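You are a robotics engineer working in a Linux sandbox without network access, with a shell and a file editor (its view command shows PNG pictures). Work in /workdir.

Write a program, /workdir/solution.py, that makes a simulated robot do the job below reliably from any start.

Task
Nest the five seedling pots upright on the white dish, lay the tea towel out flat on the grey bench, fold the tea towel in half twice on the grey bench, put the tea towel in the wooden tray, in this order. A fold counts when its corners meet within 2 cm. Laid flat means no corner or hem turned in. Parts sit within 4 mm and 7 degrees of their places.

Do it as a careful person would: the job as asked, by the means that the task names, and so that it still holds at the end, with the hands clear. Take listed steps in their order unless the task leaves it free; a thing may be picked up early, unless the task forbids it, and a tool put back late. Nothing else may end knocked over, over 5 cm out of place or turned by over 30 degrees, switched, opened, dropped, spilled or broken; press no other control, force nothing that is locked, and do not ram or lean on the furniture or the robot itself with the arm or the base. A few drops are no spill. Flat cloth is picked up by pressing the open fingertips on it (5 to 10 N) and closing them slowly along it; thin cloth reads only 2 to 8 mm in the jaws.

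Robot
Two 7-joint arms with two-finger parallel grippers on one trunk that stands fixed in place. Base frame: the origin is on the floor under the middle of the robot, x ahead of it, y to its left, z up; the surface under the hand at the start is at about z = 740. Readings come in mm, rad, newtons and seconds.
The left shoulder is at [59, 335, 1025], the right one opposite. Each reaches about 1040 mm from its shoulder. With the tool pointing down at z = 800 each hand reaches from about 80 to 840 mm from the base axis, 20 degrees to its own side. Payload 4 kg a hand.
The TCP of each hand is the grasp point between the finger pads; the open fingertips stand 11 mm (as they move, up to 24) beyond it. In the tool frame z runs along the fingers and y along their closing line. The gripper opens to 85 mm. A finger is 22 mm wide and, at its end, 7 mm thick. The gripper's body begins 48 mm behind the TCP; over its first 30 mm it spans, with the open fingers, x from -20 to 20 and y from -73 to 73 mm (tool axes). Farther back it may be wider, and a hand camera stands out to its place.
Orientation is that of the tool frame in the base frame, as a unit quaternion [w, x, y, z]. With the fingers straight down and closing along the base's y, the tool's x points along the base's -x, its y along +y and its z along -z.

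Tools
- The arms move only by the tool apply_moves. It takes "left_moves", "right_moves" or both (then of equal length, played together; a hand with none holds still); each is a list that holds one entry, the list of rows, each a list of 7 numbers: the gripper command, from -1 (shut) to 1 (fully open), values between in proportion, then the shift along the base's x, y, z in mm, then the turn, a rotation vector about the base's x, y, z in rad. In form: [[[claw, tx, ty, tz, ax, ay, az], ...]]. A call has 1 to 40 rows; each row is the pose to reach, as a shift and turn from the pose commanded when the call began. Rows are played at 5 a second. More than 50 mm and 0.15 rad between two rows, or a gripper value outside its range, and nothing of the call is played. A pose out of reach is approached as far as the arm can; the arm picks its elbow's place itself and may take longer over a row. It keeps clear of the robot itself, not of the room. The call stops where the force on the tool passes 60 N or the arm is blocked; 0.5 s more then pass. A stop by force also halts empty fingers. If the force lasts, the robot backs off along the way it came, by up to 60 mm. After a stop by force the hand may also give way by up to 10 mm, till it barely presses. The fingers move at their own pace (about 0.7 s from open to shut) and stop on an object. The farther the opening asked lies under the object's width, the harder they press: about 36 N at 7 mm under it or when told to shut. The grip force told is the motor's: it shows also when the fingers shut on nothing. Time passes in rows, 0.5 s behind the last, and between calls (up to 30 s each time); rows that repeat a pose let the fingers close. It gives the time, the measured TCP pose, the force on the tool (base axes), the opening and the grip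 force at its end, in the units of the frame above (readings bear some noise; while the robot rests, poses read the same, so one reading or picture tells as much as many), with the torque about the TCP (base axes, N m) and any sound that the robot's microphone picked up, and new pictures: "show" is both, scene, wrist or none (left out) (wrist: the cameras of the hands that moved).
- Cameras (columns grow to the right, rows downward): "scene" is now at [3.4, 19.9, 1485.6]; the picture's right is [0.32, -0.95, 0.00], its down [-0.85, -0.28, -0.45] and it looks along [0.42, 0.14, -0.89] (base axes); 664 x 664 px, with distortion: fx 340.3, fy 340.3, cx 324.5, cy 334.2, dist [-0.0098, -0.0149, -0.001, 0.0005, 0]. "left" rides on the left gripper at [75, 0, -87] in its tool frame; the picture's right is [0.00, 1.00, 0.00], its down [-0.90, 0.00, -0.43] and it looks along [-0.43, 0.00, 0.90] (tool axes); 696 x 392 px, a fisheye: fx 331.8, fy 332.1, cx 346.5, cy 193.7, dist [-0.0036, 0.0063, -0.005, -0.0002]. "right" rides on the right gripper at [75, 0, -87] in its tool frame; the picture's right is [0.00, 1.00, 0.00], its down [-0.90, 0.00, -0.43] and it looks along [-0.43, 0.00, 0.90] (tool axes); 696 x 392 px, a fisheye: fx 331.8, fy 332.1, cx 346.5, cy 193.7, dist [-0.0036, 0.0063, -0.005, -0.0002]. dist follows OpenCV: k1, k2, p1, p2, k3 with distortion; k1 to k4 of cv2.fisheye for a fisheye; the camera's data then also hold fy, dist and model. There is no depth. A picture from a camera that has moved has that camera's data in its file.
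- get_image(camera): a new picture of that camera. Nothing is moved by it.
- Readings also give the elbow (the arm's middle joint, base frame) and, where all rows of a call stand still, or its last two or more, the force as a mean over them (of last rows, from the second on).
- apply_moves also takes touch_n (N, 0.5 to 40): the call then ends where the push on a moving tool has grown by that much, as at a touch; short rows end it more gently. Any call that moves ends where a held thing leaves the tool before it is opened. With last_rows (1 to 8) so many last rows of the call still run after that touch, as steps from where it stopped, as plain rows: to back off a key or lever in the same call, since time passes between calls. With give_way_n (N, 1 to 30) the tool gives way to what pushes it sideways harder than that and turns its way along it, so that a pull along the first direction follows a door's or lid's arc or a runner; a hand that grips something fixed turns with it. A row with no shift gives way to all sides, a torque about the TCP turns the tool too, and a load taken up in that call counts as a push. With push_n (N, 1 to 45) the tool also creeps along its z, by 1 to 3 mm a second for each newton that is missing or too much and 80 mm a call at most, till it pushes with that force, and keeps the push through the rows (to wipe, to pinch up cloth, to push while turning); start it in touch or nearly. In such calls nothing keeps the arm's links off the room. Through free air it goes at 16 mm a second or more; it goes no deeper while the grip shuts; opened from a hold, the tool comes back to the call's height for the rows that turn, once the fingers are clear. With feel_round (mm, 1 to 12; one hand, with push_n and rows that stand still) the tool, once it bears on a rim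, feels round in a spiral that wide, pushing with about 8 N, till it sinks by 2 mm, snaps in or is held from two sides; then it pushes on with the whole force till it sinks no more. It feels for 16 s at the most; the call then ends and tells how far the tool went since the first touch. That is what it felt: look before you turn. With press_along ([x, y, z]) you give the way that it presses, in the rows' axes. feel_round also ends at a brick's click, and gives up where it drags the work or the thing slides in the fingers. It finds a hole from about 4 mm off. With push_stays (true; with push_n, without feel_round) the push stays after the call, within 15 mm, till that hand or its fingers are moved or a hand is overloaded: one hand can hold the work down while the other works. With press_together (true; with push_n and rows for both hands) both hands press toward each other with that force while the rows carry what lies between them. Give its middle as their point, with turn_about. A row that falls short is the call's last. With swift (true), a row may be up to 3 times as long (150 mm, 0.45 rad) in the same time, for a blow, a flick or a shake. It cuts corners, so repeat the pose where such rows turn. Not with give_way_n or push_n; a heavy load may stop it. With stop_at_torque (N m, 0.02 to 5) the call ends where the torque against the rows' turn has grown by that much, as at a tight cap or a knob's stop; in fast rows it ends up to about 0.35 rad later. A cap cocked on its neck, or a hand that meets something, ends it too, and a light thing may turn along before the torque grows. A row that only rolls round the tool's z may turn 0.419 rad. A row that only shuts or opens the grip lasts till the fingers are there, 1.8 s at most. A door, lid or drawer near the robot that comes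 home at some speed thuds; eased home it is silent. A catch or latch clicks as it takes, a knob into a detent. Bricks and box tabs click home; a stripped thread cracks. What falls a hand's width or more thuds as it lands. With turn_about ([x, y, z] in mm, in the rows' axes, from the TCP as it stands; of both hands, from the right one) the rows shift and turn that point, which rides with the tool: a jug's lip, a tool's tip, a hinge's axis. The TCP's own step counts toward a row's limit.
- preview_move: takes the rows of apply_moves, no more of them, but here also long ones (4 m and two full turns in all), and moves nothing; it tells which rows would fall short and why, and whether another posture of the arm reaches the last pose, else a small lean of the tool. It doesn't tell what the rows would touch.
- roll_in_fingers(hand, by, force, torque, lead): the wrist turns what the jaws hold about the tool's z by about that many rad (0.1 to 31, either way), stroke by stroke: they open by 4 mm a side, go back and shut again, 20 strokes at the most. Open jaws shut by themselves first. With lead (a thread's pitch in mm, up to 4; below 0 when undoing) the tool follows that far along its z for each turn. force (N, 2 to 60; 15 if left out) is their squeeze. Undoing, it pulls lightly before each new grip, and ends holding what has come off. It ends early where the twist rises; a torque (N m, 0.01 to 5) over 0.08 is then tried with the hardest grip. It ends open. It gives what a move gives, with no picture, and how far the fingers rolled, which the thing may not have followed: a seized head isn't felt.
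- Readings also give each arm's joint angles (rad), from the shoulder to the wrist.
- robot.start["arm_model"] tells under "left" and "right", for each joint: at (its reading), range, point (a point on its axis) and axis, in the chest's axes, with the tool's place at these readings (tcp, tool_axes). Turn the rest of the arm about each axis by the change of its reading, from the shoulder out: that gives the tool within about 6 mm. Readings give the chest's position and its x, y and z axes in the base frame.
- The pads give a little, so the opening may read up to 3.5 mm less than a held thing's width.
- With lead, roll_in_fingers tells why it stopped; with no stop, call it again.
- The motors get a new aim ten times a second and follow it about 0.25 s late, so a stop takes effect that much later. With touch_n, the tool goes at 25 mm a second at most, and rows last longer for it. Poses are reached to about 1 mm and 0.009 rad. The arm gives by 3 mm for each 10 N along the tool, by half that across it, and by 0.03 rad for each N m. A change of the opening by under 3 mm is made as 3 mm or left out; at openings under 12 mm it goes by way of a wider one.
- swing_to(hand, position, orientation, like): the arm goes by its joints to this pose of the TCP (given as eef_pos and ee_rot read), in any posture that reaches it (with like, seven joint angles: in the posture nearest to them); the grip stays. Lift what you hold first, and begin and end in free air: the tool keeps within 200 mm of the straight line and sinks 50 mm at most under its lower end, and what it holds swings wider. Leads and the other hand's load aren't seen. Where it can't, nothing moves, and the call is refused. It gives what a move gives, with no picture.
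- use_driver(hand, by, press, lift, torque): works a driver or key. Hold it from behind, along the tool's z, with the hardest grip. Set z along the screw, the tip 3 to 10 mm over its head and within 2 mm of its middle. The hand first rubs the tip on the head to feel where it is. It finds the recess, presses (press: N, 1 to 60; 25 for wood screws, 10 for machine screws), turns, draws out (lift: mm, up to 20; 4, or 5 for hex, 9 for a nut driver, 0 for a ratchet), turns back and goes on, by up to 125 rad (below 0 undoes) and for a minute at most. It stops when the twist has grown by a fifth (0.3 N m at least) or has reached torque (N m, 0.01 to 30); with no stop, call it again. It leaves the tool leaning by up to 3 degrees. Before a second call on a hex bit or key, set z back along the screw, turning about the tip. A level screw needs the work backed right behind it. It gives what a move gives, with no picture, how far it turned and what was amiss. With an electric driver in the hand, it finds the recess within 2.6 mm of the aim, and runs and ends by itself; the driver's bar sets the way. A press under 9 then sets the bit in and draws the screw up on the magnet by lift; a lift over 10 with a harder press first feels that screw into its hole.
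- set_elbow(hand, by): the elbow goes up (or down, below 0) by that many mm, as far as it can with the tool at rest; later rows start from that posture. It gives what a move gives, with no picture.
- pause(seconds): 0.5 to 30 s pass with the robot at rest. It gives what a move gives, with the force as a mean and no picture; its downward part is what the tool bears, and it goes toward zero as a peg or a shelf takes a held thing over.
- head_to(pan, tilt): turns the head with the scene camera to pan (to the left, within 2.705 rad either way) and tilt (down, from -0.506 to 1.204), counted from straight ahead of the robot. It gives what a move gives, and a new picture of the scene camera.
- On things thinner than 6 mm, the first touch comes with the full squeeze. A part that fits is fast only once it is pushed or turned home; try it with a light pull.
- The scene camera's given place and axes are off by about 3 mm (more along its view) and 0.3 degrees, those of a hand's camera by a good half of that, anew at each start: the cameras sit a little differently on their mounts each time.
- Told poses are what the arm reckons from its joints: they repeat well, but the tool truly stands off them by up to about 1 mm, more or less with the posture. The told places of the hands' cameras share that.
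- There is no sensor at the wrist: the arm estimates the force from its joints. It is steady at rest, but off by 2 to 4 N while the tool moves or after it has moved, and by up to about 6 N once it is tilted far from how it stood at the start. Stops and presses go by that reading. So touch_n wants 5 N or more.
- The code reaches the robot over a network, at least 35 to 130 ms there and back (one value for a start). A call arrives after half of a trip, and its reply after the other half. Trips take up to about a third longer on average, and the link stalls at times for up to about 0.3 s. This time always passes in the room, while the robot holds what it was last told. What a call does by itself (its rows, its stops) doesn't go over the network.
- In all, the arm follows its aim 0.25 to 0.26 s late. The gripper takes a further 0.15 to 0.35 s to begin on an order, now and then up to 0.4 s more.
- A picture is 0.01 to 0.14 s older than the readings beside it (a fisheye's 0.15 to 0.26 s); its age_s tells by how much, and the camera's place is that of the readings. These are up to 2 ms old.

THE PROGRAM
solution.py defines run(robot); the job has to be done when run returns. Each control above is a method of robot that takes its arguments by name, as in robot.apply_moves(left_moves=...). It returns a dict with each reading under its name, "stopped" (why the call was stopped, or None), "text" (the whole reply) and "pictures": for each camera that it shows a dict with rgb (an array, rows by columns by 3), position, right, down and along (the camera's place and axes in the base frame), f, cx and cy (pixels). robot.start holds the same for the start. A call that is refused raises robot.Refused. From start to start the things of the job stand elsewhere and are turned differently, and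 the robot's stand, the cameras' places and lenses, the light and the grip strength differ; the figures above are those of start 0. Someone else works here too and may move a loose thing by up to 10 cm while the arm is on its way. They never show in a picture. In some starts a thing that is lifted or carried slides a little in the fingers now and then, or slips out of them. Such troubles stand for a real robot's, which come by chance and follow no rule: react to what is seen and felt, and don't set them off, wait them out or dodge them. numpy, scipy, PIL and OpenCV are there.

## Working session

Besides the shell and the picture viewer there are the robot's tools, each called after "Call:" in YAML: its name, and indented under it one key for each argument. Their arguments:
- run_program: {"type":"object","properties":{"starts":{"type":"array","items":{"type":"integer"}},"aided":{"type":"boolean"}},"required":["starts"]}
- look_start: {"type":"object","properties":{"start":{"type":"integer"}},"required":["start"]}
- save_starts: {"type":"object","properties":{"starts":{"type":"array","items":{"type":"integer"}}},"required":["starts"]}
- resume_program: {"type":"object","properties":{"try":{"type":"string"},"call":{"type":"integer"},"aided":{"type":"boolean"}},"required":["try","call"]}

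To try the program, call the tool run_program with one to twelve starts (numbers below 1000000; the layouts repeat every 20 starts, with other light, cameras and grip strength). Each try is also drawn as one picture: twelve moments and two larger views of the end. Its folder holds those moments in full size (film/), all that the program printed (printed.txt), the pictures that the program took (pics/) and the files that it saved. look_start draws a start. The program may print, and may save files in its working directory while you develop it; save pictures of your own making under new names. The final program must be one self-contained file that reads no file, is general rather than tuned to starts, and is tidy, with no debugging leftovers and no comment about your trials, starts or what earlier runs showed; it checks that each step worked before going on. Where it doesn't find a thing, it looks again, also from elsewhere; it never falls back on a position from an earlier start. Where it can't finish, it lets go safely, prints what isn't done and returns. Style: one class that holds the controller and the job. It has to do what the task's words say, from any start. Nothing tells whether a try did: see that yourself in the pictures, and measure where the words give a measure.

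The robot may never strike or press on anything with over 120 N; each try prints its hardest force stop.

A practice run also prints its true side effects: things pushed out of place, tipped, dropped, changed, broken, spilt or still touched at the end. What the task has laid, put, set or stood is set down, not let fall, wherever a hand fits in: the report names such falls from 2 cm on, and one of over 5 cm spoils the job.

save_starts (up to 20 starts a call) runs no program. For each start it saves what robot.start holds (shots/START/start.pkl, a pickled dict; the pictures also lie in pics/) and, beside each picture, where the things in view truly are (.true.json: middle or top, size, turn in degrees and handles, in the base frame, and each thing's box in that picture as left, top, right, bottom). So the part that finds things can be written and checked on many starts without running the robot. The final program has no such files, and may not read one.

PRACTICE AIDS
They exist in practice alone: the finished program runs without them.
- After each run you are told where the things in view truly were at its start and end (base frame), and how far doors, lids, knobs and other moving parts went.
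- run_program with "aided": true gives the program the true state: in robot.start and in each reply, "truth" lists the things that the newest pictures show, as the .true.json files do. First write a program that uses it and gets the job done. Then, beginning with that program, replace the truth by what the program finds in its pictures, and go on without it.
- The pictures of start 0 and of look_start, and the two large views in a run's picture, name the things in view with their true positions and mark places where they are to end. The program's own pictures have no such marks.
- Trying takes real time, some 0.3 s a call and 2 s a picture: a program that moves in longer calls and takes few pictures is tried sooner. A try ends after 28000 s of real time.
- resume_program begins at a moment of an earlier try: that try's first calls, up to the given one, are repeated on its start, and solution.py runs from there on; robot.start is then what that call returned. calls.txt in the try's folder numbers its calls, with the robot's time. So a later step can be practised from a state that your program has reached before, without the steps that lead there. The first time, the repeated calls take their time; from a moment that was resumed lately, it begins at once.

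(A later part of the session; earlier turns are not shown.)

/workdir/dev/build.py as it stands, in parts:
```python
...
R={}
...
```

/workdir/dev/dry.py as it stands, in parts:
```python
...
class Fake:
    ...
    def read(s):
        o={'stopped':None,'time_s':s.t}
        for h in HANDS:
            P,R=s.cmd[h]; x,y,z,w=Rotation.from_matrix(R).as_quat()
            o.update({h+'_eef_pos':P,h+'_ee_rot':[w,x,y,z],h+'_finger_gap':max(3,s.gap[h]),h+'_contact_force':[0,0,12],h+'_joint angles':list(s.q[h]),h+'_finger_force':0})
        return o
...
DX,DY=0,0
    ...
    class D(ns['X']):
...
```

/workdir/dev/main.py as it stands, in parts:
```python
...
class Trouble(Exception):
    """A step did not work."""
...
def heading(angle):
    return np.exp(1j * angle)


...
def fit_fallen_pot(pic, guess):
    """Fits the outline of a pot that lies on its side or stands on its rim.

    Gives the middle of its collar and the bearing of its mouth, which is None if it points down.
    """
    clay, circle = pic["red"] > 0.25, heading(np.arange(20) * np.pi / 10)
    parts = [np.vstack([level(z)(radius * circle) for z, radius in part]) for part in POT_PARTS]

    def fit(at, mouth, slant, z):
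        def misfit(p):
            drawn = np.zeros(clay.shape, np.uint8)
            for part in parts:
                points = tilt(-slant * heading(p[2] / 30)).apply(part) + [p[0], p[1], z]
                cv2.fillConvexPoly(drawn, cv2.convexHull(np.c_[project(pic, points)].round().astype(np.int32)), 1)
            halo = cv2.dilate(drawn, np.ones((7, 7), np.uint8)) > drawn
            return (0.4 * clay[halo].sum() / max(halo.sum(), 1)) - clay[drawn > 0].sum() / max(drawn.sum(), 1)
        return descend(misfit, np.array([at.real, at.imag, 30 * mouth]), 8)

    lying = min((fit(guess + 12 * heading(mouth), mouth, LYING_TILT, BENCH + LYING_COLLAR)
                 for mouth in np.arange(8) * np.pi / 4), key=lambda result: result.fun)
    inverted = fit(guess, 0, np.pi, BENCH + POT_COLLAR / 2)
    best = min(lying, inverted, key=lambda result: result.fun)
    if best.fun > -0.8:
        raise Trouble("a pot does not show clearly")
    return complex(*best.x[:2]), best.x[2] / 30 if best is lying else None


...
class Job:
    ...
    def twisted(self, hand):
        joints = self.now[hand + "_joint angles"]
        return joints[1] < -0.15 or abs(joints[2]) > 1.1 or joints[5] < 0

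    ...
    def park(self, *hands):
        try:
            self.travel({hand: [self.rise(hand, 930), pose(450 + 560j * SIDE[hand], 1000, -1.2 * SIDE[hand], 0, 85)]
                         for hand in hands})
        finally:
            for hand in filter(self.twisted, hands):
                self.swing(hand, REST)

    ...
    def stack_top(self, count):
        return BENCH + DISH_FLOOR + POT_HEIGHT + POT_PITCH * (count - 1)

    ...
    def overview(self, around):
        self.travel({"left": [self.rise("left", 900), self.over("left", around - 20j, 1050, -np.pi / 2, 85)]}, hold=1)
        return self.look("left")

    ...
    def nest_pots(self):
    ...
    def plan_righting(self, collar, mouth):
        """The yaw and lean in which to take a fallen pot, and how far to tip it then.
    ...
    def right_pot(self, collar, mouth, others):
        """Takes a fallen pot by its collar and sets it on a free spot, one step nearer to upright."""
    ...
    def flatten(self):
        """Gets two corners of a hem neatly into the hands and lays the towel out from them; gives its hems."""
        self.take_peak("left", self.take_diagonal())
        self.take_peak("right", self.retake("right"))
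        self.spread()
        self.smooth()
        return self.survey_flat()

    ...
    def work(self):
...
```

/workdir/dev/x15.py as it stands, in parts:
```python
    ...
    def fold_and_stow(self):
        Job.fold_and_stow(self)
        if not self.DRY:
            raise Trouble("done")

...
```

```bash
cd /workdir; sed -n 820,1215p dev/main.py
```

```text
        self.carry({holder: [self.aloft(holder, z, bearing)]}, step=35)
        self.unwind(holder)

    def find_tip(self, holder, facing):
        """Lowers the hanging towel in steps before the other hand's camera, till its lowest tip is located."""
        taker = OTHER[holder]
        self.travel({taker: [pose(FOOT - 170 * facing, 935, np.angle(facing), 1.58 * facing, 85)]}, hold=8)
        pic = self.look(taker)
        plane, cells = upright(FOOT, 1j * facing), grid(-180, 180, 850, 1050, 1.5)
        outlines, heights = [], []
        for z in range(1570, 1000, -40):
            self.carry({holder: [pose(FOOT, z)]}, step=20, hold=2)
            before, pic = pic, self.look(taker)
            outlines.append(hanging_outline(before, pic, plane, cells))
            heights.append(self.height(holder))
            tip = lowest_tip(outlines[-3:], heights[-3:], pic["position"], plane, cells) if len(heights) > 2 else None
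            if tip is not None and 890 < tip[2] < 1030:
                return complex(*tip[:2]), tip[2]
            if outlines[-1].min() < 865:
                break
        return None

    def take_lowest(self, holder):
        """Hangs the towel from one hand and takes its lowest corner with the other; gives the length between."""
        taker = OTHER[holder]
        for above, below in ((1.2, 1.3), (0.4, 1.5), (0.8, 1.2), (0.1, 1.4)):
            if above != 1.2:
                self.carry({holder: [pose(z=1580)]}, step=35)
            self.hoist(holder, 1610, above)
            facing = heading(-below * SIDE[taker])
            tip = self.find_tip(holder, facing)
            if tip is None:
                continue
            at, z = tip[0], tip[1] + 21
            self.travel({taker: [pose(at - 90 * facing, z), pose(at + 22 * facing, z)]}, step=30)
            self.go(taker, pose(gap=0))
            if self.holds(taker):
                self.go(holder, pose(z=min(self.height(holder) + 110, 1615)), step=5, touch_n=5)
                top = self.height(holder)
                dip = [self.over(holder, FOOT, top - 15, -turn * SIDE[holder]) for turn in (above, 1.2) if above != 1.2 and top < 1450]
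                self.carry({holder: [*dip, self.aloft(holder, top - 15)], taker: [pose()]})
                return np.hypot(abs(self.place(taker) - FOOT), top - self.height(taker))
            self.go(taker, pose(gap=85))
            self.travel({taker: [pose(at - 120 * facing)]})
        raise Trouble("the towel's lowest corner could not be taken")

    def hand_over(self, holder, length):
        """Brings the lower hand over the upper one, which lets go where the towel falls clear of the bench."""
        taker, side = OTHER[holder], 1j * SIDE[holder]
        low, high = self.height(taker), 1420
        self.carry({holder: [pose(FOOT + 100 * side, low + 0.8 * length), pose(z=high - 0.45 * length)],
                    taker: [pose(FOOT - 60 * side, low + 0.1 * length), pose(z=high)]}, step=35)
        self.go(holder, pose(gap=85))
        self.travel({holder: [pose(FOOT + 200 * side)]})
        if self.twisted(holder):
            self.park(holder)

    def take_diagonal(self):
        """Passes the towel from hand to hand till they hold opposite corners; gives the length between."""
        holder = "left"
        self.grab_heap()
        self.lift(holder)
        self.folded = False
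        for turn in range(5):
            length = self.take_lowest(holder)
            if turn and length > 558 - 12 * turn:
                return length
            if turn > 1 and length < 420:
                break
            self.hand_over(holder, length)
            holder = OTHER[holder]
        raise Trouble("the towel does not hang open")

    def lay_diagonal(self, length, free):
        """Lays the towel down from two opposite corners, so that the other two stick out; one hand lets go.

        Gives the place where the corner that shares a hem with the left one is expected.
        """
        half = length / 2 - 12
        y = 1j * (min(self.dish.imag + 5, {"left": 470, "right": 360}[free]) - half)

        def both(x, z, left, right):
            return [self.reaching("left", x + y + 1j * half, z, -1.1, -1j * left),
                    self.reaching("right", x + y - 1j * half, z, np.pi / 2, 1j * right)]

        self.carry_pairs([both(540, 1130, 0.2, 0.4)], step=35, hold=2)
        self.carry_pairs([both(590, 1090, 0.2, 0.4), both(460, 1000, 0.2, 0.3), both(350, 900, 0.3, 0.2),
                          both(260, 800, 0.35, 0)], step=28)
        peak = self.place("left") + 163 - 160j
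        self.go(free, pose(z=785))
        self.go(free, pose(gap=60))
        self.travel({free: [pose(self.place(free) + 50j * SIDE[free], 850), pose(z=930, gap=0)]})
        return peak

    def take_peak(self, hand, length):
        """Exchanges a hand's grip on the hanging towel for a neat one, on a corner that sticks out."""
        for attempt in range(3):
            peak = self.lay_diagonal(self.retake(hand) if attempt else length, hand)
            self.travel({hand: [self.reaching(hand, peak - 3 - 18j, 950, 1.5 * np.pi - PEAK, 0)]}, hold=1)
            with suppress(Trouble):
                corner = find_corner(self.look(hand), peak, -1, -PEAK + np.arange(-6, 7) * 0.08, 100, 16, 0.9)
                if corner.out:
                    spot = corner.at + corner.axis * (TAIL - 26j)
                    self.pinch({hand: (spot, np.angle(-corner.axis) + np.pi / 2, 0)}, 2 * TAIL + 5)
                    if self.holds(hand):
                        return
        raise Trouble("no corner of the towel sticks out")

    def retake(self, hand):
        """Lets one hand go, lifts the towel by the other and takes its lowest corner again."""
        self.withdraw(hand)
        self.lift(OTHER[hand])
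        length = self.take_lowest(OTHER[hand])
        if length < 480:
            raise Trouble("the towel does not hang open")
        return length

    def room(self):
        """From where to where the bench is free between tray and dish."""
        centre, axis, length, width = self.tray
        return centre.imag + abs(axis.imag) * length / 2 + abs(axis.real) * width / 2, self.dish.imag - DISH_RADIUS

    def lane(self):
        return 1j * (np.mean(self.room()) - 5)

    def hang(self):
        """Lifts the towel by two corners of a hem and draws that hem straight; gives half the hands' distance."""
        y = self.lane()
        self.carry({hand: [pose(z=self.height(hand) + 90)] for hand in HANDS}, step=30)
        self.carry_pairs([self.pair(450 + y - 20j, 125, 1030, 0.1), self.pair(540 + y, 125, 1290, 1.0)], step=35)
        wide = self.pair(540 + y, 175, 1290, 1.0)
        self.move({hand: [end] for hand, end in zip(HANDS, wide)}, step=5, touch_n=5)
        return abs(self.place("left") - self.place("right")) / 2 - 5

    def spread(self):
        """Lays the hanging towel down toward the robot, its free hem trailing."""
        half, y = self.hang(), self.lane()
        self.carry_pairs([self.pair(730 + y, half, 1290, 1.25)], step=22, hold=3)
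        way = [(720, 1225, 1.2), (615, 1168, 0.9), (450, 1030, 0.4), (310, 870, 0), (self.edge + 25, 765, 0)]
        self.carry_pairs([self.pair(x + y, half, z, lean) for x, z, lean in way], step=22)
        self.move({hand: [pose(gap=60)] for hand in HANDS})
        self.travel({hand: [pose(self.place(hand) - 10, 790), pose(z=850)] for hand in HANDS}, step=20)
        if any(map(self.twisted, HANDS)):
            self.park(*HANDS)
        self.unwind("right", -0.3)

    def slide(self, starts, middle):
        """Slides the towel under the shut fingertips, till they are side by side about a middle."""
        self.press({hand: (starts[hand], 0, 0) for hand in HANDS}, 0, push=6)
        half = abs(starts["left"] - starts["right"]) / 2 + 1
        self.move({hand: [self.reaching(hand, middle + 1j * SIDE[hand] * half, self.height(hand), 0, 0)] for hand in HANDS},
                  step=10, push_n=6)
        self.travel({hand: [pose(z=800)] for hand in HANDS}, step=20)

    def view_sides(self, x, z):
        """Pictures of the towel's two long edges, each with the place where that edge is expected."""
        places = {hand: x + self.lane() + 135j * SIDE[hand] for hand in HANDS}
        self.travel({hand: [self.rise(hand, 890), self.over(hand, at, z, INWARD[hand], 85)] for hand, at in places.items()}, hold=1)
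        return {hand: (self.look(hand), at) for hand, at in places.items()}

    def smooth(self):
        """Lets the near hem fall open over the bench's edge, then draws the towel back by its far hem."""
        y = self.lane()
        self.slide({hand: self.edge + 145 + y + 105j * SIDE[hand] for hand in HANDS}, self.edge + 25 + y)
        corners = {}
        for hand, (pic, guess) in self.view_sides(self.edge + 310, 900).items():
            with suppress(Trouble):
                corners[hand] = find_corner(pic, guess, SIDE[hand], np.pi + np.arange(-6, 7) * 0.07, 120)
        if not corners:
            raise Trouble("the towel's far hem does not show")
        hem = max(HEM[corner.white] for corner in corners.values())
        starts = {hand: at + axis * (HEM[white] - hem + 18 + 62j * SIDE[hand]) for hand, (at, axis, white, _) in corners.items()}
        if len(starts) < 2 or not side_by_side(starts["left"], starts["right"], WIDTH - 124):
            hand = max(starts, key=lambda hand: (corners[hand].out, SIDE[hand] * (starts[hand] - y).imag))
            starts[hand] += 20j * SIDE[hand]
            starts[OTHER[hand]] = starts[hand] - 175j * SIDE[hand]
            y += 40j * SIDE[hand]
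        too_close = max(starts["left"].imag + 115 - self.dish.imag, 0)
        starts["left"] -= 1j * too_close
        y -= 0.5j * too_close
        self.slide(starts, self.edge + 24 + LENGTH - 18 + y)

    def survey_flat(self):
        """Checks that the towel lies flat; gives the corners of its far hem and of its near one."""
        views = self.view_sides(self.edge + 18 + LENGTH / 2, 960)
        hems = [{hand: find_corner(pic, middle + way * 220, way * SIDE[hand], np.angle(-way) + np.arange(-7, 8) * 0.06, 100)
                 for hand, (pic, middle) in views.items()} for way in (1, -1)]
        if not lies_flat(*hems):
            raise Trouble("the towel does not lie flat")
        return hems

    def flatten(self):
        """Gets two corners of a hem neatly into the hands and lays the towel out from them; gives its hems."""
        self.take_peak("left", self.take_diagonal())
        self.take_peak("right", self.retake("right"))
        self.spread()
        self.smooth()
        return self.survey_flat()

    # Folding

    def fold_once(self, hems):
        """Lifts the towel by the middles of its long edges and lays it down doubled; gives the crease's middle."""
        far, near = ({hand: corner.at for hand, corner in hem.items()} for hem in hems)
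        axis = unit(sum(far.values()) - sum(near.values()))
        middle = np.mean([*far.values(), *near.values()])
        half = abs(far["left"] + near["left"] - far["right"] - near["right"]) / 4 - 22
        shy = np.clip((95 + middle.imag + half - self.dish.imag) / 130, 0, 0.3)
        self.pinch({hand: (middle + 1j * SIDE[hand] * half * axis, INWARD[hand] + np.angle(axis), 1j * axis * shy * (hand == "left"))
                    for hand in HANDS}, 50)
        low, high = self.room()
        y = 1j * min(max(230, low + WIDTH / 2 + 15), high - WIDTH / 2 - 18)
        self.carry({hand: [pose(z=BENCH + 100)] for hand in HANDS}, step=20)
        self.carry_pairs([self.pair(at, half, z, shy=shy) for at, z in ((middle, 1010), (540 + y, 1050))], step=25)
        self.carry_pairs([self.pair(540 + y, half, 1050, slope=slope, shy=shy) for slope in SWAY], step=25, hold=2)
        self.carry_pairs([self.pair(690 + y, half, 990, 0.6, shy=shy)], step=25, hold=3)
        way = [(660, 970, 0.6), (570, 952, 0.5), (470, 920, 0.3), (330, 770, 0.1), (305, 750, 0.1)]
        self.carry_pairs([self.pair(x + y, half, z, lean, shy=shy) for x, z, lean in way], step=20)
        self.move({hand: [pose(gap=40)] for hand in HANDS})
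        self.travel({hand: [pose(self.place(hand) - 10, 790), pose(z=850)] for hand in HANDS}, step=25)
        self.folded = True
        return 290 + y

    def survey_half(self, crease, white):
        """Checks the first fold; gives the places for both hands on the line midway between the long edges."""
        self.travel({hand: [self.rise(hand, 900), self.over(hand, crease + 150 + 205j * SIDE[hand], 915, INWARD[hand], 85)]
                     for hand in HANDS}, hold=1)
        reach = {}
        for hand, side in SIDE.items():
            pic, edge = self.look(hand), crease + 0.5j * side * WIDTH
            window = (-30, 200, *sorted((-30 * side, 70 * side)))
            first = edge + FOLDED_LENGTH - HEM[white]
            end, _, quality = find_stripes(pic, level(BENCH + 5), 5, side * WIDTH, window, first - 85 - 20j * side, 24,
                                           np.pi + np.arange(-3, 4) * 0.04)
            if quality < 0.7 or abs((end - first).real) > 7:
                raise Trouble("the first fold is not in the middle")
            reach[hand] = stripe_reach(pic, BENCH + 4, edge, 1j * side)
        if abs(reach["left"] + reach["right"] - 7).max() > 14:
            raise Trouble("the corners of the first fold do not meet")
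        near, far = 0.5j * (reach["left"] - reach["right"])
        return {"left": crease + FOLDED_LENGTH - 28 + far, "right": crease + 24 + near}

    def in_line(self, middle, half, z, axis, lean=0):
        """Poses of both hands on a line that points away from the robot, the left hand farther off.

        The right hand does not lean back under the left arm.
        """
        leans = {"left": 1j * lean - 0.1, "right": 1j * max(lean, 0) + 0.1}
        return [self.reaching(hand, middle + SIDE[hand] * half * axis, z, np.angle(axis), axis * leans[hand]) for hand in HANDS]

    def enter_line(self, places, axis, gap, lean=0):
        """Brings the hands over two places, one behind the other; gives the spots at which to press."""
        self.unwind("left", -0.3)
        waiting = {"left": places["left"] + 20 * axis, "right": places["right"] + 20 - 220j}
        self.travel({hand: [self.rise(hand, 900), self.reaching(hand, at, 900, np.angle(axis), -0.1 * SIDE[hand] * axis, gap)]
                     for hand, at in waiting.items()})
        return {hand: (at, np.angle(axis), axis * (1j * lean - 0.1 * SIDE[hand])) for hand, at in places.items()}

    def leave_line(self, way):
        """Lifts the open hands off the cloth and takes them apart; the right one stays near."""
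        states = {hand: self.state(hand) for hand in HANDS}
        self.travel({hand: [pose(at + way, 800), self.reaching(hand, at + way, 880, yaw, lean)]
                     for hand, (at, _, yaw, lean, _) in states.items()}, step=25)
        self.travel({"right": [pose(self.place("right") - 180j + 20)], "left": [pose(z=930)]})
        self.travel({"left": [pose(self.place("left") + 200j + 30)]})
        self.park("left")

    def fold_again(self, places):
        """Lifts the doubled towel by its middle line and lays it down beside the tray; gives its middle and axis."""
        middle, span = (places["left"] + places["right"]) / 2, places["left"] - places["right"]
        axis, half = unit(span), abs(span) / 2
        self.pinch(self.enter_line(places, axis, 80), 80, layers=2)
        lift = [self.in_line(middle + 1j * y, half, z, axis, lean) for y, z, lean in ((0, 790, 0), (10, 860, 0.45), (20, 915, 0.8))]
        centre, along, _, width = self.tray
        axis = heading(0.65 * np.angle(along))
        end = centre + 1j * along * (width / 2 + 12) + 90j * axis
        self.carry_pairs([*lift, self.in_line(end + 225j * axis, half, 902, axis, 1.0)], step=20, hold=4)
        way = [(205, 880, 1.0), (140, 865, 1.0), (85, 842, 0.85), (20, 775, 0.55), (0, 757, 0.5)]
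        self.carry_pairs([self.in_line(end + 1j * axis * y, half, z, axis, lean) for y, z, lean in way], step=16)
        self.move({hand: [pose(gap=30)] for hand in HANDS})
        self.travel({hand: [pose(self.place(hand) - 45j * axis)] for hand in HANDS}, step=12)
        self.leave_line(-5j)
        return end + (6 + 40j) * axis, axis

    def survey_quarter(self, middle, axis, white, z):
        view = self.over("right", middle + axis * (28 + 10j), 950, np.angle(1j * axis), 85, 0.25j * axis)
        self.travel({"right": [self.rise("right", 900), view]}, hold=1)
        return find_quarter(self.look("right"), middle, axis, white, z)

    def fold(self, hems):
        """Folds the flat towel twice on the bench; gives its measures."""
        white = hems[0]["left"].white
        places = self.survey_half(self.fold_once(hems), white)
        quarter = self.survey_quarter(*self.fold_again(places), white, BENCH + 11)
        if not (corners_meet(quarter) and quarter.fringe.imag >= 3):
            raise Trouble("the corners of the second fold do not meet")
        return quarter

    # The tray

    def draw_in(self, crease, axis):
        """Takes the folded towel by its crease and draws it over the rim into the tray.

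        One finger of each hand holds the cloth down, and the other sweeps the crease up to it.
        """
        gap, push, half = 64, 14, 96
        at = crease + 1j * axis * (gap - 9)
        self.press(self.enter_line({hand: at + axis * (half * SIDE[hand] - 0.5j * gap) for hand in HANDS}, axis, gap, 0.07), gap, push, 2)
        gaps = [*range(gap - 11, 8, -11), 0]
        self.move({hand: [pose(self.place(hand) + 0.5j * axis * (gap - now), gap=now) for now in gaps] for hand in HANDS}, hold=3, push_n=push)
        if not all(map(self.holds, HANDS)):
            raise Trouble("the folded towel was missed")
        centre, along, *_ = self.tray
        way = [(160, 795, -0.3), (60, 795, -0.3), (10, 778, -0.2), (-25, 761, -0.05), (-45, 757, 0)]
        self.carry_pairs([self.in_line(centre + 1j * along * y, half, z, along, lean) for y, z, lean in way], step=10, hold=2)
        self.move({hand: [pose(self.place(hand) - 0.5j * along * gap, gap=gap) for gap in (14, 24, 34, 44, 54)] for hand in HANDS}, hold=3)
        self.leave_line(0)

    def square_up(self, quarter):
        """Slides the towel across the tray, till the side of the tray lines its open edges up; gives the shift."""
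        centre, along, *_ = self.tray
        at = quarter.crease + quarter.axis * (45 + 32j)
        shift = along * 1j * (TRAY_INSIDE / 2 - 8 - ((quarter.corner.at - centre) / along).imag)
        self.travel({"right": [self.over("right", at, z, np.angle(1j * quarter.axis), 85) for z in (820, BENCH + 12)]})
        self.bear_down(["right"], 8)
        self.go("right", pose(self.place("right") + shift), step=6, push_n=8)
        self.travel({"right": [pose(z=800)]}, step=20)
        return shift

    def stow(self, quarter):
        """Puts the folded towel in the tray, and checks that its corners still meet there."""
        self.park(*HANDS)
        self.locate_tray()
        self.draw_in(quarter.crease, quarter.axis)
        centre, along, *_ = self.tray
        middle, white, z = centre + (-8 + 2j) * along, quarter.corner.white, BENCH + 17
        quarter = self.survey_quarter(middle, along, white, z)
        if quarter.fringe.imag > 12:
            quarter = self.survey_quarter(middle + self.square_up(quarter), along, white, z)
        if not corners_meet(quarter):
            raise Trouble("the corners do not meet in the tray")

    # The whole job

    def let_go(self):
        """Sets down whatever cloth is held and takes the hands clear."""
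        self.now = self.robot.pause(seconds=0.5)
        holding = [hand for hand in HANDS if self.gap[hand] < 1 and self.holds(hand) and self.height(hand) > BENCH + 60]
        holder = max(holding, key=self.height, default=None)
        others = sorted(set(HANDS) - {holder}, key=lambda hand: -SIDE[hand] * self.place(hand).imag)
        with suppress(Trouble):
            self.move({hand: [pose(gap=70)] for hand in others})
        for hand in others:
            self.withdraw(hand)
        if holder:
            with suppress(Trouble):
                y, yaw = self.lane(), INWARD[holder] / 2
                self.hoist(holder, max(self.height(holder), 1400))
                self.travel({holder: [pose(FOOT + y), self.reaching(holder, 520 + y, 1150, yaw, 0.6 * heading(yaw)),
                                      self.over(holder, 480 + y, 950, yaw), self.over(holder, 400 + y, 785, yaw)]}, step=30)
            self.withdraw(holder)

    def withdraw(self, hand):
        for _ in range(3):
            with suppress(Trouble):
                self.go(hand, pose(gap=85))
                return self.park(hand)

    def handle_towel(self):
        """Lays the towel out, folds it and stows it; where a check fails, it is shaken out and begun again."""
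        while self.now["time_s"] < PATIENCE:
            try:
                self.locate_tray()
                return self.stow(self.fold(self.flatten()))
            except Trouble as trouble:
                print("Starting the towel again:", trouble)
                self.let_go()
        raise Trouble("the time has run out")

    def work(self):
        steps = [("nesting the pots", self.nest_pots),
                 ("laying out, folding and stowing the towel", self.handle_towel),
                 ("the last check of the pots", self.nest_pots)]
        try:
            self.park(*HANDS)
            while steps:
                steps[0][1]()
                steps.pop(0)
                self.park(*HANDS)
        except (Trouble, self.robot.Refused) as trouble:
            print("Not done:", "; ".join(name for name, _ in steps) or "parking the hands", f"({trouble})")
            self.let_go()


def run(robot):
    Job(robot).work()
```

```bash
cd /workdir; cat dev/wrap.py; echo ------; cat dev/x16.py; echo ------; cat dev/dry.py; echo -----; cat dev/build.py
```

```text
# ---------------------------------------------------------------- development harness
import inspect, json, pickle, time, traceback

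LAYOUTS = @LAYOUTS@
T0 = time.time()
LOG = open("log.txt", "w")


def rnd(v):
    if isinstance(v, (tuple, list)):
        return "(" + ", ".join(rnd(x) for x in v) + ")"
    if isinstance(v, np.ndarray):
        return rnd(v.tolist()) if v.ndim else rnd(v.item())
    if isinstance(v, complex):
        return f"{v.real:.1f}{v.imag:+.1f}j" if abs(v) > 1.01 or v == 0 else f"<{np.degrees(np.angle(v)):.1f}"
    if isinstance(v, (float, np.floating)):
        return f"{v:.2f}" if abs(v) < 10 else f"{v:.1f}"
    return str(v)[:60]


def log(*a):
    print(*a, file=LOG, flush=True)


def traced(f):
    def g(*a, **k):
        out = f(*a, **k)
        log("     ", f.__name__, "->", rnd(out))
        return out
    return g


for _n in @TRACED@:
    if _n in globals():
        globals()[_n] = traced(globals()[_n])


def where():
    skip = ("where", "play", "move", "go", "travel", "carry", "carry_pairs", "look", "g", "<dictcomp>", "<listcomp>", "<genexpr>", "overview", "pinch", "<lambda>", "press", "press_in_line")
    f = inspect.currentframe()
    while f.f_code.co_name in skip:
        f = f.f_back
    return f"{f.f_code.co_name}_{f.f_lineno}"


class Counter:
    def __init__(self, robot):
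        self.robot, self.start, self.Refused, self.n = robot, robot.start, robot.Refused, 0

    def __getattr__(self, name):
        def call(**k):
            self.n += 1
            return getattr(self.robot, name)(**k)
        return call


def staged(name):
    def g(self, *a):
        log(f"== {name}{rnd(a)[:40]} after call {self.robot.n}")
        return getattr(Job, name)(self, *a)
    return g


class Dev(Job):
    def __init__(self, robot):
        super().__init__(Counter(robot))
        self.layout = LAYOUTS[min(LAYOUTS, key=lambda k: abs(np.array(k) - robot.start["left_eef_pos"][:2]).sum())]
        self.shots, self.calls, self.truth = 0, 0, []

    def play(self, rows, options):
        try:
            ok = super().play(rows, options)
        except Trouble as t:
            log("TROUBLE", where(), t, self.now.get("stopped"))
            raise
        s = self.now
        log(f"{s['time_s']:.0f}s/{time.time()-T0:.0f} {where()}", *[
            f"| {h[0]} {rnd(self.place(h))} z{self.height(h):.1f} F{s[h+'_contact_force']} gap {s[h+'_finger_gap']} gf {s[h+'_finger_force']:.0f} J{np.round(s[h+'_joint angles'],1).tolist()}".replace(", ", ",")
            + (f" MISS {self.miss({h: rows[-1][h]}):.0f}" if self.miss({h: rows[-1][h]}) > 8 and not options else "")
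            for h in rows[0]], ("STOP " + s["stopped"][:90]) if s["stopped"] else "")
        return ok

    def look(self, camera):
        r = self.robot.get_image(camera=camera)
        pic = r["pictures"][camera]
        self.shots += 1
        self.truth = r.get("truth") or []
        name = f"s{self.shots:03d}_{where()}_{camera}"
        keep = {k: v for k, v in self.now.items() if k not in ("pictures", "text", "arm_model", "truth")}
        pickle.dump({"pic": pic, "truth": self.truth, "state": keep}, open(name + ".pkl", "wb"))
        t = [t for t in self.truth if t["name"] == "tea towel"]
        if t:
            self.own = np.array(t[0]["own_corners"])
        log("   ", name, *([np.array(t[0]["own_corners"]).astype(int).tolist(), "open", t[0].get("lies_open")] if t and "pot" not in name else []))
        return with_layers(pic)

@EXTRA@

for _n in @STAGES@:
    if hasattr(Job, _n) and _n not in vars(Dev):
        setattr(Dev, _n, staged(_n))
RESUME = @RESUME@


def run(robot):
    job = Dev(robot)
    try:
        key = min(RESUME, key=lambda k: abs(np.array(k) - [*robot.start["left_eef_pos"], *robot.start["right_eef_pos"]]).sum()) if RESUME and robot.start["time_s"] > 0 else None
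        if key:
            name, args, state, job.robot.n = pickle.loads(RESUME[key])
            vars(job).update(state)
            log("resumed at", name, job.robot.n, "time", robot.start["time_s"])
            job.resumed(name, args)
        else:
            job.work()
    except Exception:
        log(traceback.format_exc())
        print(traceback.format_exc()[-300:])
        job.look("scene")
------
    watch = DRY = False
    LAST = 1000
    order = []

    def c(self):
        return self.own[:, 0] + 1j * self.own[:, 1]

    def let_go(self):
        log("== let_go", traceback.format_exc().splitlines()[-1], f"t={self.now['time_s']:.0f}")
        Job.let_go(self)
        if self.now["time_s"] > self.LAST:
            raise KeyError("enough")

    def handle_towel(self):
        try:
            Job.handle_towel(self)
        except KeyError:
            pass

    stowed = False

    def fold(self, hems):
        self.last = None
        try:
            return Job.fold(self, hems)
        except Trouble:
            c = self.c()[self.order or [0]]
            if self.last and abs(c[:, None] - c).max() < (21 if self.stowed else 40):
                log("FORCED")
                return self.last
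            raise

    def stow(self, quarter):
        log("== stow")
        self.stowed = True
        Job.stow(self, quarter)
        log("SUCCESS", self.now["time_s"])
        if not self.DRY and self.now["time_s"] < self.LAST - 150:
            raise Trouble("done", self.last.corner)

    def grab_corner(self, corner):
        log("== grab_corner")
        out = Job.grab_corner(self, corner)
        log("GRAB", out, "folded", self.folded, rnd(corner.at), "true off", rnd(abs(self.c() - corner.at).min()))
        return out

    def take_lowest(self, holder):
        log(f"== take_lowest({holder}")
        out = Job.take_lowest(self, holder)
        log("LENGTH", holder, rnd(out), self.opening("left"), self.opening("right"))
        return out

    def survey_flat(self):
        log("== survey_flat")
        tag = "FLAT2" if self.watch else "FLAT1"
        try:
            hems = Job.survey_flat(self)
            far, near = hems
            seen = abs(far["left"].at - near["right"].at) - abs(far["right"].at - near["left"].at)
            return hems
        except Trouble as t:
            seen = str(t)
            raise
        finally:
            c = self.c()
            k = [np.argmax((c * w).real) for w in (1 - 1j, -1 + 1j, 1 + 1j, -1 - 1j)]
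            log(tag, "seen", rnd(seen), "true", rnd(abs(c[k[0]] - c[k[1]]) - abs(c[k[2]] - c[k[3]])), rnd(c[k]), self.own[k, 2].astype(int))

    def straighten(self, hems):
        self.watch = True
        try:
            return Job.straighten(self, hems)
        finally:
            self.watch = False

    def survey_half(self, crease, white):
        log("== survey_half")
        verdict = "pass"
        try:
            return Job.survey_half(self, crease, white)
        except Trouble as t:
            verdict = str(t)
            raise
        finally:
            c = self.c()
            top, bottom = (sorted(k, key=lambda i: c[i].imag) for k in (([1, 2], [0, 3]) if white else ([0, 3], [1, 2])))
            self.order = [top[1], bottom[1], bottom[0], top[0]]
            log("RES1", white, rnd(c[top] - c[bottom]), "top", rnd(c[top]), verdict)

    def pinch(self, spots, gap, push=9.0, layers=1):
        Job.pinch(self, spots, gap, push, layers)
        if layers == 2:
            log("SHUT2", self.opening("left"), self.opening("right"))

    def survey_quarter(self, middle, axis, white, z):
        stage = "RES2" if z < 755 else "RES3"
        log("== survey_quarter", stage, rnd(middle), rnd(axis))
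        q = None
        try:
            q = self.last = Job.survey_quarter(self, middle, axis, white, z)
            return q
        finally:
            c = self.c()[self.order]
            log(stage, "spread", rnd(abs(c[:, None] - c).max()), rnd(np.round((c - c[0]) / axis)[1:]), "z", self.own[self.order, 2].astype(int), "BW"[white],
                *(("fringe", rnd(q.fringe + 1e-3), "w", rnd(q.width), "out", q.corner.out, "MEET" if corners_meet(q) else "no", "T err", rnd((c[0] - q.corner.at) / axis),
                   "T", rnd((q.corner.at - middle) / axis)) if q else ["shape"]))
------
"""Kinematic dry run with stubbed vision: catches Python errors, reach problems and arm clashes."""
import sys,json,pickle,inspect; sys.path.insert(0,'dev')
import numpy as np, main, geo
from main import *
def seg(a,b,c,d):
    t=np.linspace(0,1,12)[:,None]; return np.linalg.norm((a+t*(b-a))[:,None]-(c+t*(d-c))[None],axis=2).min()
class Fake:
    class Refused(Exception): pass
    def __init__(s,S):
        s.start=S; s.q={h:np.array(S[h+'_joint angles']) for h in HANDS}; s.gap={h:85 for h in HANDS}; s.t=0; s.said={}
        s.cmd={h:geo.fk(h,s.q[h])[:2] for h in HANDS}; s.start=dict(S,**s.read())
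    def read(s):
        o={'stopped':None,'time_s':s.t}
        for h in HANDS:
            P,R=s.cmd[h]; x,y,z,w=Rotation.from_matrix(R).as_quat()
            o.update({h+'_eef_pos':P,h+'_ee_rot':[w,x,y,z],h+'_finger_gap':max(3,s.gap[h]),h+'_contact_force':[0,0,12],h+'_joint angles':list(s.q[h]),h+'_finger_force':0})
        return o
    def say(s,kind,v):
        f=[x for x in inspect.stack() if x.function not in ('say','apply_moves','play','move','go','travel','carry','carry_pairs','press','pinch','bear_down','slide','shut','arc','stroke')][0]
        k=(f.function,f.lineno,kind); s.said[k]=max(s.said.get(k,-1e9),round(v,2))
    def apply_moves(s,left_moves=None,right_moves=None,**k):
        mv={h:m[0] for h,m in zip(HANDS,(left_moves,right_moves)) if m}
        base=dict(s.cmd); n=len(list(mv.values())[0]); assert n<=40
        for h,m in mv.items():
            m=np.array([[0]*7]+m); assert np.linalg.norm(np.diff(m[:,1:4],axis=0),axis=1).max()<=50
            r=Rotation.from_rotvec(m[:,4:]); assert (r[1:]*r[:-1].inv()).magnitude().max()<=0.15
        for i in range(n):
            for h,m in mv.items():
                p=base[h][0]+m[i][1:4]; r=Rotation.from_rotvec(m[i][4:])*Rotation.from_matrix(base[h][1])
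                q=s.q[h].copy(); q[2]*=0.9
                s.q[h],e,er=geo.ik(h,p,r,q,40); s.cmd[h]=p,r.as_matrix(); s.gap[h]=(m[i][0]+1)*42.5
                if e>2 or er>0.02: s.say(h+' short',e+100*er)
            C={}
            for h in HANDS:
                P,R,pts,_=geo.fk(h,s.q[h])
                C[h]=[(pts[1],pts[3],50),(pts[3],pts[5],47),(pts[5],P-R[:,2]*100,47),(P-R[:,2]*100,P+R[:,2]*15,22),(P-R[:,2]*110+R[:,0]*30,P-R[:,2]*100+R[:,0]*80,28),(P-R[:,2]*150,P-R[:,2]*150-R[:,0]*55,28)]
            N=['upper','fore','wrist','fingers','camera','back']
            d,i1,i2=min((seg(a,b,c,e)-r1-r2,i1,i2) for i1,(a,b,r1) in enumerate(C['left']) for i2,(c,e,r2) in enumerate(C['right']))
            if d<20: s.say(f'clash {N[i1]}/{N[i2]}',-d)
            for h in HANDS:
                d=min(seg(a,b,np.array([3,10,740.]),np.array([3,20,1520.]))-r-50 for a,b,r in C[h])
                if d<0: s.say('trunk',-d)
                if s.stack is not None:
                    d=min(seg(a,b,s.stack-[0,0,100],s.stack)-r-29 for a,b,r in C[h])
                    if d<30: s.say('stack',-d)
        s.t+=n*.2+.5
        return s.read()
    stack=None
    def head_to(s,**k): return s.read()
    def swing_to(s,hand,like,**k):
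        P,R=s.cmd[hand]; s.q[hand]=geo.ik(hand,P,Rotation.from_matrix(R),like)[0]; s.say('swing '+hand,1); return s.read()
    def pause(s,**k): return s.read()
    def get_image(s,camera): return s.start
DX,DY=0,0
def go(n):
    S=pickle.load(open(f'shots/{n}/start.pkl','rb'))
    T=json.load(open(f'shots/{n}/pics/000_left.true.json'))['things']+json.load(open(f'shots/{n}/pics/000_scene.true.json'))['things']
    pots=list({complex(*t['centre'][:2]) for t in T if t['name']=='seedling pot'}); dish=[complex(*t['centre'][:2]) for t in T if t['name']=='white dish'][0]
    main.find_pots=lambda pic,z:list(pots); main.find_dish=lambda *a:(dish,1); main.fit_rim=lambda pic,l,g,z,*a:(g,z,1)
    def fs(pic,plane,count,width,window,guess,reach,angles):
        ax=heading(np.mean(angles)); return guess-ax*complex(window[0]+window[1],window[2]+window[3])/2,ax,1
    main.find_stripes=fs; main.hanging_outline=lambda *a:np.array([900.]); main.lowest_tip=lambda *a:np.array([540+DX,DY,950.])
    def fc(pic,guess,side,bearings,reach,span=60,least=0):
        ax=heading(np.mean(bearings)); return Corner(guess-ax*(26+35j*side),ax,bool(ax.real>0),True)
    main.stripe_reach=lambda *a:np.array([1.,1.]); main.find_corner=fc; main.find_edge=lambda *a:181.
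    tr=[t for t in T if t['name']=='wooden tray'][0]; ax=heading(np.radians(tr['yaw'])); ax=ax if abs(ax.real)>.7 else 1j*ax
    main.find_tray=lambda p:(complex(*tr['centre'][:2]),ax*np.sign(ax.real),315,235)
    main.find_quarter=lambda pic,m,ax,w,z:Quarter(Corner(m+ax*(122+83j),-ax,w,True),m-83j*ax,ax,166,3+13j)
    R=Fake(S)
    ns=dict(vars(main),log=lambda *a:0,rnd=str,traceback=__import__('traceback'),find_quarter=main.find_quarter)
    exec('class X(Job):\n    pass\n'+(open('dev/'+EXTRA).read() if EXTRA else ''),ns)
    class D(ns['X']):
        layout=n; own=np.array([[500,40,741],[500,45,741],[500,380,741],[500,385,741.]]); truth=[dict(name='tea towel',corners=[[280,50,741],[520,50,741],[280,230,741],[520,230,741]])]
        DRY=True
        def let_go(s):
            import traceback; traceback.print_exc(); raise SystemExit
        def survey_half(s,m,w):
            y=m.imag; s.own=np.array([[620,y-172,741],[615,y-177,741],[615,y+167,741],[620,y+172,741.]])
            return ns['X'].survey_half(s,m,w)
        def take_lowest(s,h): Job.take_lowest(s,h); return 570
        def has_pot(s): return True
        def locate_stack(s,pic): pass
        def flatten(s,c):
            R.stack=np.array([dish.real,dish.imag,850])
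            hems=Job.flatten(s,c)
            s.park(*HANDS)
            cen,al=s.tray[:2]
            for folded,corner in ((0,hems[0]['left']),(0,hems[1]['left']),(1,Corner(534+1j*min(400,dish.imag-55),-1,0,1)),(1,Corner(cen+al*(120+330j),-al,0,1)),(1,Corner(cen+al*(120+100j),-al,0,1))):
                s.folded=folded; assert s.grab_corner(corner); s.lift('left'); s.hoist('left',1610); s.go('left',s.aloft('left',1200)); s.park('left')
            for d in (9,-9):
                s.view_sides(s.edge+264,960)
                h=[dict(hems[0]),dict(hems[1])]
                for k in HANDS: h[0][k]=h[0][k]._replace(at=h[0][k].at+1j*d)
                s.straighten(h)
            return hems
    D(R).work()
    print(n,'time',round(R.t)); 
    for k,v in R.said.items(): print('   ',k,v)
EXTRA=sys.argv[1] if not sys.argv[1].isdigit() else ''
for n in sys.argv[1+bool(EXTRA):]: go(int(n))
-----
import sys,pickle
# build.py extra.py [stage files...]
L={tuple(pickle.load(open(f'/workdir/shots/{s}/start.pkl','rb'))['left_eef_pos'][:2]):s for s in range(20)}
extra=open('/workdir/dev/'+sys.argv[1]).read() if len(sys.argv)>1 else ''
R={}
for f in sys.argv[2:]:
    b=open(f,'rb').read(); R[pickle.loads(b)[2]['key']]=b
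w=open('/workdir/dev/wrap.py').read().replace('@LAYOUTS@',repr(L)).replace('@EXTRA@',extra).replace('@RESUME@',repr(R))
w=w.replace('@TRACED@',repr(['fit_lying_pot','find_stripes','find_corner','lowest_tip','find_edge','find_tray']))
w=w.replace('@STAGES@',repr(['nest_pots','grab_heap','take_lowest','lay_diagonal','take_peak','spread','smooth','fold_once','fold_again','square_up']))
src=open('/workdir/dev/main.py').read()+w
compile(src,'s','exec'); open('/workdir/solution.py','w').write(src)
```

```bash
cd /workdir; cp dev/main.py dev/main_v14.py
sed -i 's/if best.fun > -0.8:/if best.fun > -0.88:/' dev/main.py
sed -i "s/'fit_lying_pot'/'fit_fallen_pot','fit_rim'/" dev/build.py
python - <<'E'
import re
s=open('/workdir/dev/dry.py').read()
a=s.index("        def flatten(s,c):"); b=s.index("    D(R).work()")
s=s[:a]+'''        def nest_pots(s):
            Job.nest_pots(s)
            R.stack=np.array([dish.real,dish.imag,850])
            if POTTEST and not s.folded:
                for collar in POTTEST(dish):
                    for mouth in (None,*np.arange(6)*np.pi/3):
                        s.nested=3; R.stack=np.array([dish.real,dish.imag,s.stack_top(3)-29]); R.said={}
                        s.overview(collar)
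                        try:
                            plan=s.plan_righting(collar,mouth); s.right_pot(collar,mouth,np.array([dish])); r=''
                        except Trouble as t: r=str(t); plan=(0,0j,0)
                        bad={k:v for k,v in R.said.items() if v>0}
                        print(np.round(collar),mouth and round(mouth,1),'yaw %.1f lean %.2f tip %.1f'%(plan[0],(plan[1]/heading(plan[0])).real,plan[2]),r,bad or '','TWISTED' if s.twisted('left') else '')
                        s.park('left')
                raise SystemExit
'''+s[b:]
s=s.replace("DX,DY=0,0","DX,DY=0,0\nimport os\nPOTTEST=(lambda d:[200+480j,260+300j,330+620j,d-75,d+80j,d-80j,640+600j]) if os.environ.get('POT') else None")
open('/workdir/dev/dry.py','w').write(s)
s=open('/workdir/dev/x16.py').read()
a=s.index("    def grab_corner"); b=s.index("    def take_lowest")
s=s[:a]+s[b:]
a=s.index("    def straighten"); b=s.index("    def survey_half")
s=s[:a]+s[b:]
s=s.replace('raise Trouble("done", self.last.corner)','raise Trouble("done")')
open('/workdir/dev/x16.py','w').write(s)
E
time python dev/dry.py x16.py 8 19 1 16 | grep -v " -[0-9]"; POT=1 python dev/dry.py 1
```

```text
8 time 363
19 time 364
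    ('leave_line', 1081, 'clash back/camera') 12.14
    ('leave_line', 1083, 'clash back/camera') 1.08
    ('draw_in', 1134, 'clash back/camera') 2.74
    ('draw_in', 1135, 'clash back/camera') 4.98
1 time 362
16 time 363
    ('fold_again', 1096, 'clash fore/fore') 7.1
    ('fold_again', 1096, 'clash fore/wrist') 6.39
    ('fold_again', 1098, 'clash fore/fore') 0.77
    ('leave_line', 1081, 'clash back/camera') 14.86
    ('leave_line', 1083, 'clash back/camera') 5.67
    ('draw_in', 1127, 'clash fore/fore') 6.62
    ('draw_in', 1134, 'clash back/camera') 0.17
    ('draw_in', 1135, 'clash back/camera') 0.24
(200+480j) None yaw 0.8 lean -0.40 tip 1.3   
(200+480j) 0.0 yaw -0.0 lean -0.40 tip 1.3   
(200+480j) 1.0 yaw 1.0 lean -0.40 tip 1.3   
(200+480j) 2.1 yaw 2.1 lean -0.40 tip 1.3   
(200+480j) 3.1 yaw -0.0 lean -0.25 tip 0.0   
(200+480j) 4.2 yaw 1.0 lean -0.20 tip 0.0   
(200+480j) 5.2 yaw 2.1 lean -0.35 tip 0.0   
(260+300j) None yaw -0.2 lean -0.40 tip 1.3   
(260+300j) 0.0 yaw 0.0 lean -0.40 tip 1.3   
(260+300j) 1.0 yaw 1.0 lean -0.40 tip 1.3   
(260+300j) 2.1 yaw -1.0 lean -0.25 tip 0.0   
(260+300j) 3.1 yaw -0.0 lean -0.20 tip 0.0   
(260+300j) 4.2 yaw 1.0 lean -0.35 tip 0.0   
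(260+300j) 5.2 yaw -1.0 lean -0.40 tip 1.3   
(330+620j) None yaw 0.8 lean -0.40 tip 1.3   
(330+620j) 0.0 yaw 0.0 lean -0.40 tip 1.3   
(330+620j) 1.0 yaw 1.0 lean -0.40 tip 1.3   
(330+620j) 2.1 yaw 2.1 lean -0.40 tip 1.3   
(330+620j) 3.1 yaw -0.0 lean 0.00 tip 0.0   
(330+620j) 4.2 yaw 1.0 lean 0.00 tip 0.0   
(330+620j) 5.2 yaw 2.1 lean 0.00 tip 0.0   
(431+419j) None yaw 1.6 lean -0.40 tip 1.3   
(431+419j) 0.0 yaw 0.0 lean -0.40 tip 1.3  {('right_pot', 711, 'stack'): np.float64(4.23), ('right_pot', 712, 'stack'): np.float64(4.25)} 
(431+419j) 1.0 yaw -2.1 lean -0.00 tip 0.0   
(431+419j) 2.1 yaw 2.1 lean 0.00 tip 0.0   
(431+419j) 3.1 yaw -0.0 lean 0.00 tip 0.0   
(431+419j) 4.2 yaw -2.1 lean -0.00 tip 0.0   
(431+419j) 5.2 yaw 2.1 lean 0.00 tip 0.0   
(506+499j) None yaw 0.4 lean -0.40 tip 1.3   
(506+499j) 0.0 yaw 0.0 lean -0.40 tip 1.3   
(506+499j) 1.0 yaw 1.0 lean -0.40 tip 1.3   
(506+499j) 2.1 yaw 2.1 lean 0.00 tip 0.0   
(506+499j) 3.1 yaw 0.0 lean 0.00 tip 0.0   
(506+499j) 4.2 yaw 1.0 lean 0.00 tip 0.0   
(506+499j) 5.2 yaw 2.1 lean 0.00 tip 0.0   
(506+339j) None yaw -0.7 lean -0.40 tip 1.3   
(506+339j) 0.0 yaw -0.0 lean -0.40 tip 1.3   
(506+339j) 1.0 yaw -2.1 lean -0.00 tip 0.0   
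(506+339j) 2.1 yaw -1.0 lean -0.00 tip 0.0   
(506+339j) 3.1 yaw 0.0 lean 0.00 tip 0.0   
(506+339j) 4.2 yaw -2.1 lean -0.00 tip 0.0   
(506+339j) 5.2 yaw -1.0 lean -0.40 tip 1.3   
(640+600j) None yaw 0.4 lean -0.15 tip 1.3  {('right_pot', 709, 'left short'): np.float64(3.52)} 
(640+600j) 0.0 yaw -0.0 lean -0.15 tip 1.3   
(640+600j) 1.0 yaw 1.0 lean -0.20 tip 1.3  {('right_pot', 709, 'left short'): np.float64(6.74)} 
(640+600j) 2.1 yaw -1.0 lean -0.00 tip 0.0   
(640+600j) 3.1 yaw -0.0 lean 0.00 tip 0.0   
(640+600j) 4.2 yaw 1.0 lean 0.00 tip 0.0   
(640+600j) 5.2 yaw -1.0 lean -0.40 tip 1.3   
real	0m16.177s
user	0m15.882s
sys	0m0.488s
```

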